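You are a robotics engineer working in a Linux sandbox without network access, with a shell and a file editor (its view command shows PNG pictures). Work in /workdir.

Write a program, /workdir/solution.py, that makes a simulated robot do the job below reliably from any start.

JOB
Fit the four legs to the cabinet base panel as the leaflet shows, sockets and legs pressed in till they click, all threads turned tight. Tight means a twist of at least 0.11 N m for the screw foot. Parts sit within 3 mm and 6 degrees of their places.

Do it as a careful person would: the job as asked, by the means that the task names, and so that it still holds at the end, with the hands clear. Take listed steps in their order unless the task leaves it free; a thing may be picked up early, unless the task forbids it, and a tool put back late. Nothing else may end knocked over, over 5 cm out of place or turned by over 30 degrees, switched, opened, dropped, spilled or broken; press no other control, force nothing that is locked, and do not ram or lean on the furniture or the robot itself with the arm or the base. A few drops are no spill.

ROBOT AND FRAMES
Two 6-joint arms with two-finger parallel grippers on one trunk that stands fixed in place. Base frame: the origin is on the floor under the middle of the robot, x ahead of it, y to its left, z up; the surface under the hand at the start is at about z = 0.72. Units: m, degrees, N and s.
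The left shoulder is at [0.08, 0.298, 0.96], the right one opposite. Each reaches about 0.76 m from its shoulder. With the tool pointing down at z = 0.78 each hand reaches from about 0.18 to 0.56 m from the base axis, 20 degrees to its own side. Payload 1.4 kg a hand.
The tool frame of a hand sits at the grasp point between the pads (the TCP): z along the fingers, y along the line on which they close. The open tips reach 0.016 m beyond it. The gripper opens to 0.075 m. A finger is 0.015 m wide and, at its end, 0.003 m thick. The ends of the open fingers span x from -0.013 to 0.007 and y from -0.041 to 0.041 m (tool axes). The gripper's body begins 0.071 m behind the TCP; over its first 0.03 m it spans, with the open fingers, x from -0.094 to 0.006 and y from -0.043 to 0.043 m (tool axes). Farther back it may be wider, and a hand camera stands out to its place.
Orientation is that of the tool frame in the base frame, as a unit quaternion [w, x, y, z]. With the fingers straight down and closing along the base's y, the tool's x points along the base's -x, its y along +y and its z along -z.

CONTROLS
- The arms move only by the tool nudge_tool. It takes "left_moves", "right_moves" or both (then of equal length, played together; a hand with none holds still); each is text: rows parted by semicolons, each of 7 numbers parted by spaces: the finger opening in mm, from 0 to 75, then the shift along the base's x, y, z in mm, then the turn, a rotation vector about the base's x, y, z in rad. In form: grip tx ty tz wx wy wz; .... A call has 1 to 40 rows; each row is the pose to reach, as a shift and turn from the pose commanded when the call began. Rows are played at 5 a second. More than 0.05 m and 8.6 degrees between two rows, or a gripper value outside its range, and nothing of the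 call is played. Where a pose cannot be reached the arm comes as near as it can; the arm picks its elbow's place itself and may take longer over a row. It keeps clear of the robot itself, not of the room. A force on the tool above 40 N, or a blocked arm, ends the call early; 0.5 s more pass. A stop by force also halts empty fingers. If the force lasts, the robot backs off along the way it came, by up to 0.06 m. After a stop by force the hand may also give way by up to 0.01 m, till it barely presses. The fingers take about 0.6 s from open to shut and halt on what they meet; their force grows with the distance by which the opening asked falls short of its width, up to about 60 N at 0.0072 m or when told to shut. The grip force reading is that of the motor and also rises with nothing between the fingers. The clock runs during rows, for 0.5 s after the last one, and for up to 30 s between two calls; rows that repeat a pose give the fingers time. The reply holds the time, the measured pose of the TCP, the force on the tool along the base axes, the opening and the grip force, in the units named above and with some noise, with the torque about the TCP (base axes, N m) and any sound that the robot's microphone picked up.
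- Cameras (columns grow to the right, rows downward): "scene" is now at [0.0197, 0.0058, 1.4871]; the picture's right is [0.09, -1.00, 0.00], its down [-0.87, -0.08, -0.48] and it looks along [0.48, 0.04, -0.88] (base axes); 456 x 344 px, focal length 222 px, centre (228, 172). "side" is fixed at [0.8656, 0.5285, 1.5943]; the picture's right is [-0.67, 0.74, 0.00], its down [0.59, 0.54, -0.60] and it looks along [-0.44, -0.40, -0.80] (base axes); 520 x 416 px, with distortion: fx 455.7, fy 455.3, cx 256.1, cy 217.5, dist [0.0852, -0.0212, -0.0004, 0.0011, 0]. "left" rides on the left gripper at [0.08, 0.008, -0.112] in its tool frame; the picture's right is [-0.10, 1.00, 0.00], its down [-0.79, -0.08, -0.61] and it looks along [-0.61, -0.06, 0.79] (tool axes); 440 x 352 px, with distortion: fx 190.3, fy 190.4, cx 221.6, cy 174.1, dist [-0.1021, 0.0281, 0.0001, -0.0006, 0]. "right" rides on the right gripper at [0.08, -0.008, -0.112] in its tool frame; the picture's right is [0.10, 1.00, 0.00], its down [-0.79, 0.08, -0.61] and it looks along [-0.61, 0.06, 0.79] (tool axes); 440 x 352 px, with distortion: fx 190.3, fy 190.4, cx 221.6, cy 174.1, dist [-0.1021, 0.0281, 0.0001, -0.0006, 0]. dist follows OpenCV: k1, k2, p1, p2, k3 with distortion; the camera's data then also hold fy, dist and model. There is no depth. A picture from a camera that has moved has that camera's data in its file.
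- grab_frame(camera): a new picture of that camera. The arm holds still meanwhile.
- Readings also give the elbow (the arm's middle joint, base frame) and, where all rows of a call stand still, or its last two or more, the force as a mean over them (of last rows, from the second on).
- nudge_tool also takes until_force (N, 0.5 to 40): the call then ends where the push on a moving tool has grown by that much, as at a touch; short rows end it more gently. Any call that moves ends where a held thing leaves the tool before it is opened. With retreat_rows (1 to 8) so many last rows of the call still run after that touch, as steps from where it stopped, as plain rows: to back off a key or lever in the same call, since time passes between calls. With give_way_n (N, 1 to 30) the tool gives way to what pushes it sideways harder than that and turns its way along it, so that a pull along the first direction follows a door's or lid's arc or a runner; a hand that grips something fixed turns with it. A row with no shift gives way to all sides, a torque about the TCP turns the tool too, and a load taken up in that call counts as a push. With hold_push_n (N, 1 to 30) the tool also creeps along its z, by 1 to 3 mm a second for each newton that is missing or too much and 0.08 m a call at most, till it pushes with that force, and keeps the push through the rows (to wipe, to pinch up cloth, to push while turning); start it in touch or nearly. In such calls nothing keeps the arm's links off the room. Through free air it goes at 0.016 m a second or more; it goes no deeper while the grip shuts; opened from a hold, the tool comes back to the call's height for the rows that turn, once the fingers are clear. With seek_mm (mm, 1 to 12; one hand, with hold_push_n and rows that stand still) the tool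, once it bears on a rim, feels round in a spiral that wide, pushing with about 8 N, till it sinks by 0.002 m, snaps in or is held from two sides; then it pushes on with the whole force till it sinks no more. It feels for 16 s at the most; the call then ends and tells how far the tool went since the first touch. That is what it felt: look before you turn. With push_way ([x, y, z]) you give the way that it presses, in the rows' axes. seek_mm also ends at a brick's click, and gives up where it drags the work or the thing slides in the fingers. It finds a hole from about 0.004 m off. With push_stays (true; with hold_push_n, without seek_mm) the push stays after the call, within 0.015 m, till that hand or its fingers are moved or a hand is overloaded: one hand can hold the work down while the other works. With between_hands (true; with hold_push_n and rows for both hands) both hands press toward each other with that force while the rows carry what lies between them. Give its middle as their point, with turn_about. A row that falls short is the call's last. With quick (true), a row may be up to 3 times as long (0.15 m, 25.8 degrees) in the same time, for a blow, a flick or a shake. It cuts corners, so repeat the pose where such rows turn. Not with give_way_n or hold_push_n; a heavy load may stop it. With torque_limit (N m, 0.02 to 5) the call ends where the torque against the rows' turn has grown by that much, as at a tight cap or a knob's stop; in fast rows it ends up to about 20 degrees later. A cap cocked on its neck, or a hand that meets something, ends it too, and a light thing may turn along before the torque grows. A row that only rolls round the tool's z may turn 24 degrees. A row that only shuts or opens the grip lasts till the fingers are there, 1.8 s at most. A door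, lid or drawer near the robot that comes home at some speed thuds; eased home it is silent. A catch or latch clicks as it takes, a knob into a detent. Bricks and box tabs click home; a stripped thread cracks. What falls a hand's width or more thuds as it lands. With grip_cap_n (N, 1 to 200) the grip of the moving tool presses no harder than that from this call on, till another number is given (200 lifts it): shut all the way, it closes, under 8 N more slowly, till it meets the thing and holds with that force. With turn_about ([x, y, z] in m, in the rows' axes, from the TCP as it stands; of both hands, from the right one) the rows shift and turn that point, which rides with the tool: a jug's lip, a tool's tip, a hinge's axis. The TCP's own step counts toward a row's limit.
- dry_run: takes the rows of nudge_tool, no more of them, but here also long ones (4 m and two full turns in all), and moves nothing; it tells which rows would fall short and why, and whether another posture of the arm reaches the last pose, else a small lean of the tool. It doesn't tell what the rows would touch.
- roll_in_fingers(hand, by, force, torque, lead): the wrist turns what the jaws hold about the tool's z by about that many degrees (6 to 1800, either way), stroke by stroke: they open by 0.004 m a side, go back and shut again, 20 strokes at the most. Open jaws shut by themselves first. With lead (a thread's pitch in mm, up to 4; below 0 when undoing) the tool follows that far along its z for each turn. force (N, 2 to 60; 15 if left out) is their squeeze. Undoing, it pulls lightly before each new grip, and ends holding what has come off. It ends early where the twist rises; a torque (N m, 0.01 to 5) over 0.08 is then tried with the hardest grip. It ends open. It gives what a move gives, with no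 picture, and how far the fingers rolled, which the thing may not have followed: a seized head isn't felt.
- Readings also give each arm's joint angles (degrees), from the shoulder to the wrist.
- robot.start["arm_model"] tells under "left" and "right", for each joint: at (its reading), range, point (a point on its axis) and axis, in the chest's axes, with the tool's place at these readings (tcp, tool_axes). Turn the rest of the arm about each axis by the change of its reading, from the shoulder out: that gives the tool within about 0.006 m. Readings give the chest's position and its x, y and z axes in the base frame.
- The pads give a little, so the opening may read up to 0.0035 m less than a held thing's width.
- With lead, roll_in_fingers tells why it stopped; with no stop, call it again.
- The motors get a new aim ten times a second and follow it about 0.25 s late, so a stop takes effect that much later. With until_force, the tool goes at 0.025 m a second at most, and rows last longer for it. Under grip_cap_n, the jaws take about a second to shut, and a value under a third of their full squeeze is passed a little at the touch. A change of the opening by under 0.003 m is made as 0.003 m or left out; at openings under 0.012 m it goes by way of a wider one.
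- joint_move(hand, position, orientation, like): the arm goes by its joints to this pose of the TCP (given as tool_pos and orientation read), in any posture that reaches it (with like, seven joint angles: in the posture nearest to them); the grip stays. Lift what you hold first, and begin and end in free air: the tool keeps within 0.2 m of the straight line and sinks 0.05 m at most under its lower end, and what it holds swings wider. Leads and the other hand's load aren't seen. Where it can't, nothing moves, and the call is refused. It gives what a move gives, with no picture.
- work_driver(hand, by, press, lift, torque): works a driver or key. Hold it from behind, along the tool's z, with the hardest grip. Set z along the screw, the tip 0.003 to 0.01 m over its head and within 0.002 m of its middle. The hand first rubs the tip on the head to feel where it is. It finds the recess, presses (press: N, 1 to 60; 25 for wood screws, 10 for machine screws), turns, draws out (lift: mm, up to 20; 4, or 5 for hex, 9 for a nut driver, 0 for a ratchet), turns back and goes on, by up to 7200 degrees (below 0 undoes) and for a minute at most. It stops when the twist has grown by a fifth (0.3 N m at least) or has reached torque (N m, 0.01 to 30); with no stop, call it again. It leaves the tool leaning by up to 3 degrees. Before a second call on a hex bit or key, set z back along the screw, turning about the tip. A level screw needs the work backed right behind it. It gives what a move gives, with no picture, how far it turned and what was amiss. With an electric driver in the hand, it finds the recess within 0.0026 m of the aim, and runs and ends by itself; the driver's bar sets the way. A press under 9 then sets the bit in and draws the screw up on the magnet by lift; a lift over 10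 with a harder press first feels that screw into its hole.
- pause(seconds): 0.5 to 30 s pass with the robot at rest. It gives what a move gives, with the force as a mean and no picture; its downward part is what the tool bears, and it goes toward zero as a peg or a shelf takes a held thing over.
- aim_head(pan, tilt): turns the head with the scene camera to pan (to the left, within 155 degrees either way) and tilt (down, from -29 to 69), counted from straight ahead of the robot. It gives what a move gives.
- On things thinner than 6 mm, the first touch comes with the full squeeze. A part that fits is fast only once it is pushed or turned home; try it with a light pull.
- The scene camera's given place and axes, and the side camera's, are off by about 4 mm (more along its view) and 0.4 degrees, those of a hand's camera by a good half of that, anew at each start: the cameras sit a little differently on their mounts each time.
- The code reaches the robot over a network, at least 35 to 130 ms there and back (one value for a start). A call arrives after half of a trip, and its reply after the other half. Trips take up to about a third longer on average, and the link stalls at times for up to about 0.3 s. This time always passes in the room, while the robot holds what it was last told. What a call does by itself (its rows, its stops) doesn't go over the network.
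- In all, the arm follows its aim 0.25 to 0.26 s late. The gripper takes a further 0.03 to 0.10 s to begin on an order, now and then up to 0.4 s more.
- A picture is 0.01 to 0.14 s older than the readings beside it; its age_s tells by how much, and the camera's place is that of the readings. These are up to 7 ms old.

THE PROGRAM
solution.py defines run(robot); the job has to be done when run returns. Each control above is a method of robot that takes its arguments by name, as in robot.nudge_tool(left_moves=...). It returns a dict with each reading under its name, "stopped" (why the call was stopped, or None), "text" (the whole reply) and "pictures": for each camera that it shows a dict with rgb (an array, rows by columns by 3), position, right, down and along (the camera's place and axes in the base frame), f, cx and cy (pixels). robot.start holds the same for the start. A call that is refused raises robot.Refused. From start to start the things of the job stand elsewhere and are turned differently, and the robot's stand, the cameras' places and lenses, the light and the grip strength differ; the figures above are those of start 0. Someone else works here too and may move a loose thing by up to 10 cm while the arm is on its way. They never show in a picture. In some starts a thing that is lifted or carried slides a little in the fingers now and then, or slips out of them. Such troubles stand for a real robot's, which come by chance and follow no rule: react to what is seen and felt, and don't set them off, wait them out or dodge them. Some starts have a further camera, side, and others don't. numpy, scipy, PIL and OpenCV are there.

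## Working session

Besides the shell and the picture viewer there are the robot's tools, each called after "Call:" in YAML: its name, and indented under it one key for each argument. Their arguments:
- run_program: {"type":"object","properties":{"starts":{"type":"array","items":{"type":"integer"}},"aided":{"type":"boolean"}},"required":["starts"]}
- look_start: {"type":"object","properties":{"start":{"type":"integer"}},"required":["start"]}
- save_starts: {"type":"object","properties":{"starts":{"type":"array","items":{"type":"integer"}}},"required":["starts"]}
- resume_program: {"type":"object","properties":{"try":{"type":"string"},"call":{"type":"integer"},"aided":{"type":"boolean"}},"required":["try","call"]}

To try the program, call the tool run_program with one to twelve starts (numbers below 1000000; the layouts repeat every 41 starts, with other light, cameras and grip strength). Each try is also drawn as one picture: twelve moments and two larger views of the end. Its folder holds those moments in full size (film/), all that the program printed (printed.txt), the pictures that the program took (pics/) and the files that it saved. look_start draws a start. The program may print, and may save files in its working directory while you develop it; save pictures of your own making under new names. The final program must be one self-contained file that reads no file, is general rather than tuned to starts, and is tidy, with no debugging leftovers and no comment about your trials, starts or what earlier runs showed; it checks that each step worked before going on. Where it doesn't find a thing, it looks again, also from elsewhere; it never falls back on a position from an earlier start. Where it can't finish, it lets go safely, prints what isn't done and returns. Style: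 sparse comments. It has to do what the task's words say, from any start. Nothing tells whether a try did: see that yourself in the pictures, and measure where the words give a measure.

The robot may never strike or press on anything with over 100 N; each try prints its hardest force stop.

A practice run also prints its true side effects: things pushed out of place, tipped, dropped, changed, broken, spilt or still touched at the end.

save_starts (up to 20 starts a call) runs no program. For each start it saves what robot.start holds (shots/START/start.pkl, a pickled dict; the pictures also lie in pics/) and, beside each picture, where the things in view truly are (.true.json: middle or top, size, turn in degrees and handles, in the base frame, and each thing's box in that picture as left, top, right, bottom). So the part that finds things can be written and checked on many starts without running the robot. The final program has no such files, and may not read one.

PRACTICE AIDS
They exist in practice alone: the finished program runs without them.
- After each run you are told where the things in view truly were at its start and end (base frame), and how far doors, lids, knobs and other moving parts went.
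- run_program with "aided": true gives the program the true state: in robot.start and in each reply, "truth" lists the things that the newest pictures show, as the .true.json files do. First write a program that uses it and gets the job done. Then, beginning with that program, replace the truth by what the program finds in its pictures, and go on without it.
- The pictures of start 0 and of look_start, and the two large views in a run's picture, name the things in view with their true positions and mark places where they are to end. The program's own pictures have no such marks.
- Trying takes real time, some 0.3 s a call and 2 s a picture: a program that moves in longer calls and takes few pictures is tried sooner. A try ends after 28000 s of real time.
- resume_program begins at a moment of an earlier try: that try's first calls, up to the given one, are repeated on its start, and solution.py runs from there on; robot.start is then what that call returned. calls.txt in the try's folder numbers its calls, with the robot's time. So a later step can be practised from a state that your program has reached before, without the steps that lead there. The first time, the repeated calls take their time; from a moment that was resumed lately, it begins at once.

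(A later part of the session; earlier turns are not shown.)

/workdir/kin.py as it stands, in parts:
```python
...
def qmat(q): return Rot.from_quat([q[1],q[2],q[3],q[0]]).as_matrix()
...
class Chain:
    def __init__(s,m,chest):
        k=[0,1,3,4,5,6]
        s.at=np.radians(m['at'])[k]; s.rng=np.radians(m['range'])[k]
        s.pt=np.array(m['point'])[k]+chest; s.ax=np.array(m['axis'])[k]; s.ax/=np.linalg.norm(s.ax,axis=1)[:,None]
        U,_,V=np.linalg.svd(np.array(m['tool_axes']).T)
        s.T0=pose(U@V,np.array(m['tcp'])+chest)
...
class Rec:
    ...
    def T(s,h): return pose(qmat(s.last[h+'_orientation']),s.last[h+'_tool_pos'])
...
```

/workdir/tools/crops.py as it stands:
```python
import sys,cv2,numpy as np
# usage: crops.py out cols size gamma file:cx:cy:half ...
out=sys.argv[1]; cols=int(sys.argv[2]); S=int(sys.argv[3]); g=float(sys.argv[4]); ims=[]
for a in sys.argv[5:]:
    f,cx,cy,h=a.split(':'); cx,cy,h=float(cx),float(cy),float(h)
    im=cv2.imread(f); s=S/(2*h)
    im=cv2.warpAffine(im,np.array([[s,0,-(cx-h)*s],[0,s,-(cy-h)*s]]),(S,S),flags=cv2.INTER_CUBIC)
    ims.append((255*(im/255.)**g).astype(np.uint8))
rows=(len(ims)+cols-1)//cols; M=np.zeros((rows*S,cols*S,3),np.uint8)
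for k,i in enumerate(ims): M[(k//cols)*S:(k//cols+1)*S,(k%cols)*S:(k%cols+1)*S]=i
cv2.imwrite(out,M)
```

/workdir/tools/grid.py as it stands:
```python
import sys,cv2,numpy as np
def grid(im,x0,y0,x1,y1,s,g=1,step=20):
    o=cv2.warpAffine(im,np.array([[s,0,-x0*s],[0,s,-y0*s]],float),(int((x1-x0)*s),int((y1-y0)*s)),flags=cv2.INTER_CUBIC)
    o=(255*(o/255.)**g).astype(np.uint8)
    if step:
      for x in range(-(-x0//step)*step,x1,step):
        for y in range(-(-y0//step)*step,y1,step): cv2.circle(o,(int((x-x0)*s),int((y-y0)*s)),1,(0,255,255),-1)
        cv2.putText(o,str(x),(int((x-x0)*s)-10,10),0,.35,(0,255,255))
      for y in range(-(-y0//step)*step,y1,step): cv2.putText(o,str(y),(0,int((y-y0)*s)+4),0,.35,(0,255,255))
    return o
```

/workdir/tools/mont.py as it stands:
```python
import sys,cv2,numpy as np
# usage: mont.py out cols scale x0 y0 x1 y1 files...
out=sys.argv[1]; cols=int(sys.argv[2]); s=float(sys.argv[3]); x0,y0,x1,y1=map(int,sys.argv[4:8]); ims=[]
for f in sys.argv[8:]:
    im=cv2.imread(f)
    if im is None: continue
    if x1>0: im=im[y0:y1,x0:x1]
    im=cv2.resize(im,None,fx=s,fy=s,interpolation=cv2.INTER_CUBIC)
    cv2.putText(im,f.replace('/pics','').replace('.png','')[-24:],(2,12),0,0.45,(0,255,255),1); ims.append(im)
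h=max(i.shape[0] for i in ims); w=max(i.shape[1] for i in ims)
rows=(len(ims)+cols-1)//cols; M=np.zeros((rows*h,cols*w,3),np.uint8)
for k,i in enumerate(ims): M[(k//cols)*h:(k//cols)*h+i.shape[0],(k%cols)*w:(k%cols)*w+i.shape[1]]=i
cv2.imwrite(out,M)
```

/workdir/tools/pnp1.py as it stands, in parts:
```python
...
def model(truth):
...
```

View /workdir/v/a.png

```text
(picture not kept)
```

```bash
cd /workdir; python3 - <<'E'
import pickle,sys,numpy as np,cv2
sys.path.insert(0,'/workdir')
from kin import *
np.set_printoptions(suppress=True,precision=4)
log=pickle.load(open('runs/005_start13/log.pkl','rb')); st=log[0][2]
for h in('left','right'):
    p=st['pictures'][h]; R=qmat(st[h+'_orientation']); t=np.array(st[h+'_tool_pos'])
    print(h,R.T@(p['position']-t),R.T@p['right'],R.T@p['down'],R.T@p['along'])
c=R.T@(p['position']-t); Rc=R.T@np.array([p['right'],p['down'],p['along']]).T
K=np.array([[p['f'],0,p['cx']],[0,p['fy'],p['cy']],[0,0,1]])
def ray(u):
    x=cv2.undistortPoints(np.array([[u]],float),K,p['dist'])[0,0]; d=Rc@np.r_[x,1]; return d/np.linalg.norm(d)
def tri(u1,u2,s):
    a,b=ray(u1),ray(u2); c2=c+[0,s*.0225,0]
    l=np.linalg.lstsq(np.stack([a,-b],1),c2-c,rcond=None)[0]; return (c+l[0]*a+c2+l[1]*b)/2
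for n,a,b,s in[('tip-',(172,147),(201,150),-1),('tip+',(269,156),(242,153),1),('outer-',(86,238),(131,243),-1),('outer+',(343,240),(302,239),1),('innerbase+',(307,238),(264,238),1),('kink-',(105,210),(148,212),-1),('kink+',(335,225),(298,226),1),('slot+',(300,227),(259,225),1),('carriage',(216,241),(263,243),-1)]:
    print(n,tri(a,b,s))
def onplane(u,ax,v):
    d=ray(u); return c+d*(v-c[ax])/d[ax]
for u in[(174,160),(170,200),(164,236)]: print(u,onplane(u,1,-.0375))
for u in[(265,165),(265,200),(266,262)]: print(u,onplane(u,1,.0375))
for u in[(123,259),(298,263),(120,296),(306,296)]: print(u,onplane(u,2,-.071))
# base plate
o=[o for n,k,o in log if n=='grab_frame'][0]['pictures']['scene']; Rs=np.array([o['right'],o['down'],o['along']])
for u in[(65,247),(410,247)]:
    d=np.array([(u[0]-o['cx'])/o['f'],(u[1]-o['cy'])/o['f'],1])@Rs
    print([o['position']+d*(z-o['position'][2])/d[2] for z in(.72,.8,.87)])
s=pickle.load(open('shots/0/start.pkl','rb'))['pictures']['side']; Rs=np.array([s['right'],s['down'],s['along']])
for u in[(430/2.5,100/2.5),(1135/2.5,515/2.5),(385/2.5,168/2.5)]:
    d=np.array([(u[0]-s['cx'])/s['f'],(u[1]-s['cy'])/s['f'],1])@Rs
    print([s['position']+d*(z-s['position'][2])/d[2] for z in(.72,.8,.87)])
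E
```

```text
left [ 0.0785  0.0067 -0.1123] [-0.0971  0.9953  0.0005] [-0.7869 -0.0766 -0.6122] [-0.6092 -0.0598  0.7907]
right [ 0.0798 -0.0093 -0.1112] [0.0976 0.9952 0.0008] [-0.7873  0.0779 -0.6117] [-0.6088  0.0591  0.7912]
tip- [ 0.0036 -0.0404  0.0167]
tip+ [0.0013 0.0373 0.0204]
outer- [-0.0046 -0.0675 -0.0612]
outer+ [ 0.0033  0.0604 -0.0588]
innerbase+ [ 0.0017  0.0417 -0.0576]
kink- [ 0.002  -0.0622 -0.0475]
kink+ [ 0.0004  0.0628 -0.0478]
slot+ [ 0.0015  0.0403 -0.0502]
carriage [ 0.0014 -0.0043 -0.0607]
(174, 160) [-0.0024 -0.0375  0.0085]
(170, 200) [-0.0239 -0.0375 -0.0126]
(164, 236) [-0.0345 -0.0375 -0.0365]
(265, 165) [-0.0107  0.0375  0.0242]
(265, 200) [-0.0291  0.0375 -0.0003]
(266, 262) [-0.0542  0.0375 -0.0411]
(123, 259) [-0.002  -0.0446 -0.071 ]
(298, 263) [ 0.0026  0.0323 -0.071 ]
(120, 296) [-0.0496 -0.0582 -0.071 ]
(306, 296) [-0.0374  0.0527 -0.071 ]
[array([0.1832, 0.5276, 0.72  ]), array([0.1663, 0.4727, 0.8   ]), array([0.1516, 0.4247, 0.87  ])]
[array([ 0.1848, -0.5884,  0.72  ]), array([ 0.1677, -0.5272,  0.8   ]), array([ 0.1528, -0.4736,  0.87  ])]
[array([ 0.0154, -0.6248,  0.72  ]), array([ 0.0932, -0.5193,  0.8   ]), array([ 0.1613, -0.4269,  0.87  ])]
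[array([0.0301, 0.4242, 0.72  ]), array([0.1066, 0.4338, 0.8   ]), array([0.1735, 0.4421, 0.87  ])]
[array([ 0.1556, -0.5524,  0.72  ]), array([ 0.2206, -0.4535,  0.8   ]), array([ 0.2774, -0.3669,  0.87  ])]
```

```bash
cd /workdir; mkdir -p src
cat > src/a_geom.py <<'E'
"""Fit four sockets, four legs and four screw feet to the cabinet base panel."""
import cv2
import numpy as np

RAD = np.pi / 180
UP = np.array([0.0, 0.0, 1.0])


# ---------------------------------------------------------------- geometry

def unit(v):
    return v / np.maximum(np.linalg.norm(v, axis=-1, keepdims=True), 1e-12)


def dot(a, b):
    return (a * b).sum(-1)


def turn(w):
    """Rotation matrices of rotation vectors."""
    w = np.asarray(w, float)
    angle = np.linalg.norm(w, axis=-1)[..., None, None]
    k = np.cross(np.eye(3), unit(w)[..., None, :])
    return np.eye(3) + np.sin(angle) * k + (1 - np.cos(angle)) * (k @ k)


def rotvec(R):
    return cv2.Rodrigues(np.ascontiguousarray(R[:3, :3]))[0].ravel()


def frame(R=np.eye(3), p=(0.0, 0.0, 0.0)):
    R, p = np.asarray(R, float), np.asarray(p, float)
    T = np.zeros(np.broadcast_shapes(R.shape[:-2], p.shape[:-1]) + (4, 4))
    T[..., :3, :3], T[..., :3, 3], T[..., 3, 3] = R, p, 1
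    return T


def shift(x=0.0, y=0.0, z=0.0):
    return frame(p=np.stack(np.broadcast_arrays(x, y, z), -1))


def spin(angle, axis=2):
    return frame(turn(np.multiply.outer(angle, np.eye(3)[axis])))


def swing(w, point):
    """Turn by the rotation vector w about a point."""
    R = turn(w)
    return frame(R, point - (R @ np.asarray(point)[..., None])[..., 0])


def inv(T):
    R = np.swapaxes(T[..., :3, :3], -1, -2)
    return frame(R, -(R @ T[..., :3, 3:])[..., 0])


def rotate(T, P):
    return np.asarray(P, float) @ np.swapaxes(T[..., :3, :3], -1, -2)


def carry(T, P):
    P = np.asarray(P, float)
    return rotate(T, P) + (T[..., None, :3, 3] if P.ndim > 1 else T[..., :3, 3])


def nudged(T, x):
    """T shifted by x[:3] and turned in place by x[3:], both in the outer axes."""
    return frame(turn(x[..., 3:]) @ T[..., :3, :3], T[..., :3, 3] + x[..., :3])


def gap(A, B):
    """The six numbers that nudge A onto B."""
    return np.r_[B[:3, 3] - A[:3, 3], rotvec(B[:3, :3] @ A[:3, :3].T)]


def angle_between(a, b):
    return np.arccos(np.clip(dot(unit(a), unit(b)), -1, 1))


def leaning(axis):
    """The least rotation that takes z onto the axis."""
    side = np.cross(UP, axis) + [1e-9, 0, 0]
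    return turn(unit(side) * angle_between(UP, axis)[..., None])


def from_quaternion(q):
    q = unit(np.asarray(q, float))
    return turn(unit(q[1:]) * 2 * np.arctan2(np.linalg.norm(q[1:]), q[0]))


def ring(n):
    a = np.arange(n) * 2 * np.pi / n
    return np.stack([np.cos(a), np.sin(a), 0 * a], 1)


def ball_of_axes(step, most):
    """Directions about step apart, up to the angle most from upright."""
    out = [UP[None]]
    for lean in np.arange(step, most + 1e-6, step):
        around = ring(max(1, round(2 * np.pi * np.sin(lean) / step)))
        out.append(np.sin(lean) * around + np.cos(lean) * UP)
    return np.vstack(out)


class Solid:
    """A cylinder (half has one number) or box (two) between two heights of its own frame."""

    def __init__(self, half, low, high, at=(0.0, 0.0)):
        self.round = np.isscalar(half)
        self.half = np.array([half, half] if self.round else half, float)
        self.middle = np.array([*at, (low + high) / 2])
        self.size = np.r_[self.half, (high - low) / 2]

    def distance(self, P):
        d = np.abs(P - self.middle)
        if self.round:
            d = np.stack([np.hypot(d[..., 0], d[..., 1]), d[..., 2]], -1) - self.size[1:]
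        else:
            d = d - self.size
        return np.linalg.norm(np.maximum(d, 0), axis=-1) + np.minimum(d.max(-1), 0)

    def hides(self, P, eye, slack=0.0):
        """Whether the solid, shrunk by slack, lies between the points and the eye."""
        o, d, size = P - self.middle, eye - P + 1e-12, self.size - slack
        a, b = (-size - o) / d, (size - o) / d
        near = np.maximum(np.minimum(a, b).max(-1), 0)
        far = np.minimum(np.maximum(a, b).min(-1), 1)
        if self.round:
            o, d = o[..., :2], d[..., :2]
            dd = dot(d, d)
            mid = -dot(o, d) / dd
            reach = mid ** 2 - (dot(o, o) - size[0] ** 2) / dd
            root = np.sqrt(np.maximum(reach, 0))
            near, far = np.maximum(near, mid - root), np.minimum(far, mid + root)
        return near < far

    def corners(self):
        around = ring(16) if self.round else np.array([[1, 1, 0], [1, -1, 0], [-1, -1, 0], [-1, 1, 0]])
        return np.vstack([(around + s * UP) * self.size for s in (-1, 1)]) + self.middle


# ---------------------------------------------------------------- arm model

class Chain:
    """Closed-form kinematics. Joints: heading, shoulder, elbow, pitch, side bend, roll."""

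    LIMITS = np.array([[-140, -80, 30, -84, -80, -114], [140, 110, 170, 84, 80, 114]]) * RAD

    def __init__(self, model, chest):
        point, axis = np.array(model['point']), unit(np.array(model['axis']) + 1e-12)
        at, tcp, axes = np.array(model['at']) * RAD, np.array(model['tcp']), np.array(model['tool_axes'])
        self.base = np.array([point[0, 0], point[0, 1], point[1, 2]]) + chest
        self.offset = np.linalg.norm((point[1] - point[0])[:2])
        upper, fore = point[3] - point[1], point[4] - point[3]
        self.upper, self.fore = np.linalg.norm(upper), np.linalg.norm(fore)
        self.crook = at[3] - angle_between(upper, fore)
        wrist = point[5] + axis[5] * dot(point[6] - point[5], axis[5])
        self.neck = np.linalg.norm(wrist - point[4])
        self.reach = axes @ (tcp - wrist) * [1, 0, 1]

    def forward(self, q):
        """Tool pose, and a point and the axis of each joint."""
        head, shoulder, elbow, pitch, bend, roll = np.moveaxis(q, -1, 0)[..., None]
        out = np.concatenate([np.cos(head), np.sin(head), 0 * head], -1)
        side = np.cross(UP, out)

        def way(a):
            return np.sin(a) * out + np.cos(a) * UP

        s = self.base + self.offset * out
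        e = s + self.upper * way(shoulder)
        f = e + self.fore * way(shoulder + elbow - self.crook)
        d = way(shoulder + elbow + pitch)
        w = f + self.neck * d
        z = np.cos(bend) * d + np.sin(bend) * side
        x0 = np.cross(side, d)
        x = np.cos(roll) * x0 + np.sin(roll) * np.cross(z, x0)
        R = np.stack([x, np.cross(z, x), z], -1)
        points = np.stack([self.base + 0 * s, s, e, f, w, w], -2)
        axes = np.stack([UP + 0 * s, side, side, side, -x0, z], -2)
        return frame(R, w + R @ self.reach), points, axes

    def inverse(self, T):
        R = T[..., :3, :3]
        x, z = R[..., 0], R[..., 2]
        w = T[..., :3, 3] - R @ self.reach - self.base
        out = unit(w * [1, 1, 0])
        side = np.cross(UP, out)
        slope = np.arctan2(-dot(z, out), -z[..., 2]) + np.pi
        r = dot(w, out) - self.offset - self.neck * np.sin(slope)
        h = w[..., 2] - self.neck * np.cos(slope)
        cos = (r * r + h * h - self.upper ** 2 - self.fore ** 2) / (2 * self.upper * self.fore)
        fold = np.arccos(np.clip(cos, -1, 1))
        shoulder = np.arctan2(r, h) - np.arctan2(self.fore * np.sin(fold), self.upper + self.fore * np.cos(fold))
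        elbow = fold + self.crook
        x0 = np.cross(side, np.sin(slope)[..., None] * out + np.cos(slope)[..., None] * UP)
        roll = np.arctan2(dot(x, np.cross(z, x0)), dot(x, x0))
        return np.stack([np.arctan2(w[..., 1], w[..., 0]), shoulder, elbow, slope - shoulder - elbow,
                         np.arcsin(np.clip(dot(z, side), -1, 1)), roll], -1)

    def slack(self, q):
        """Angle to the nearest joint limit; below zero the pose is out of reach."""
        return np.minimum(q - self.LIMITS[0], self.LIMITS[1] - q).min(-1)

    def gravity(self, T, points, axes):
        """Rough weight moment at each joint, N m."""
        centres = [(points[..., 1, :] + points[..., 2, :]) / 2, (points[..., 2, :] + points[..., 3, :]) / 2,
                   points[..., 3, :], points[..., 4, :], carry(T, [-0.03, 0, -0.1])]
        moment = 0
        for k, (weight, centre) in enumerate(zip((13, 10, 5, 4, 8), centres)):
            lever = np.cross(centre[..., None, :] - points, -UP)
            moment = moment + weight * dot(lever, axes) * (np.arange(6) <= k + 1)
        return moment
E
python3 - <<'E'
import sys,pickle; sys.path.insert(0,'/workdir/src')
from a_geom import *
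np.set_printoptions(suppress=True,precision=4,linewidth=160)
log=pickle.load(open('/workdir/runs/004_start0/log.pkl','rb')); st=log[0][2]
for h in('left','right'):
    c=Chain(st['arm_model'][h],np.array(st['chest position'])); print(vars(c))
c=Chain(st['arm_model']['left'],np.array(st['chest position']))
for n,k,o in log[::6]:
    if 'left_tool_pos' in o:
        T=frame(from_quaternion(o['left_orientation']),o['left_tool_pos']); q=c.inverse(T); print(q/RAD,o['left_joint angles'],np.abs(c.forward(q)[0]-T).max())
E
cat > tools/fing.py <<'E'
import pickle,sys,numpy as np,cv2
sys.path.insert(0,'/workdir/src')
from a_geom import *
for h in('left','right'):
    M=[];ims=[]
    for s in range(40):
        st=pickle.load(open(f'/workdir/shots/{s}/start.pkl','rb')); p=st['pictures'][h]
        T=frame(from_quaternion(st[h+'_orientation']),st[h+'_tool_pos']); C=inv(T)@frame(np.array([p['right'],p['down'],p['along']]).T,p['position'])
        M.append(np.r_[C[:3,3]*1e3,rotvec(C)/RAD,p['f'],p['cx']]); ims.append(p['rgb'])
    M=np.array(M); print(h,M.mean(0).round(2),M.std(0).round(2))
    cv2.imwrite(f'/workdir/v/mean_{h}.png',np.mean(ims,0)[...,::-1].astype(np.uint8))
E
python3 tools/fing.py; python3 tools/crops.py v/a.png 2 600 0.7 v/mean_left.png:225:210:130 v/mean_right.png:215:210:130
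```

```text
{'base': array([0.06, 0.3 , 0.96]), 'offset': np.float64(0.02002123872291622), 'upper': np.float64(0.26395806485121837), 'fore': np.float64(0.25221223205863746), 'crook': np.float64(0.24018562868599025), 'neck': np.float64(0.07391526463990288), 'reach': array([0.0439, 0.    , 0.1663])}
{'base': array([ 0.06, -0.3 ,  0.96]), 'offset': np.float64(0.01999449924354198), 'upper': np.float64(0.2640017613577606), 'fore': np.float64(0.25221320346088144), 'crook': np.float64(0.24028731093947742), 'neck': np.float64(0.07396659355165544), 'reach': array([0.044 , 0.    , 0.1662])}
[-6.2773 21.0571 88.5656 70.6672  0.5447 -6.1641] [6.2, 21.0, 0.0, 88.6, 70.6, 90.6, 6.2] 7.424616477180734e-16
[-13.1494  40.061   78.9419  50.6169   0.0027 -13.7244] [13.2, 40.1, 0.0, 78.9, 50.6, 90.0, 13.7] 4.440892098500626e-16
[-17.1617  50.319   62.4007  66.9586  -0.2592  27.5044] [17.2, 50.3, 0.0, 62.4, 67.0, 89.7, -27.5] 1.1102230246251565e-16
[ -8.8     38.8108  82.4997  58.9851  -0.2098 -98.7994] [8.8, 38.8, 0.0, 82.5, 59.0, 89.9, 98.8] 4.440892098500626e-16
[-21.2654  63.9446  39.8765  85.557   23.4779 -22.8661] [21.3, 64.0, 0.0, 39.7, 85.7, 113.5, 22.9] 3.3306690738754696e-16
[ 0.9312 48.9624 75.8532 34.9103 -0.609   1.1717] [-0.9, 49.0, 0.0, 75.8, 34.9, 89.4, -1.1] 2.220446049250313e-16
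[-10.1221  24.7961 162.8303 -67.112    9.0157  -5.3605] [10.1, 24.8, 0.0, 162.9, -67.2, 99.0, 5.3] 2.220446049250313e-16
left [  79.44    7.67 -112.24  -28.44  -31.35   91.77  190.3   221.6 ] [0.78 0.81 0.18 0.07 0.07 0.06 0.   0.  ]
right [  79.53   -7.84 -111.2   -30.54  -27.72   81.1   190.3   221.6 ] [0.79 0.83 0.18 0.07 0.08 0.07 0.   0.  ]
```

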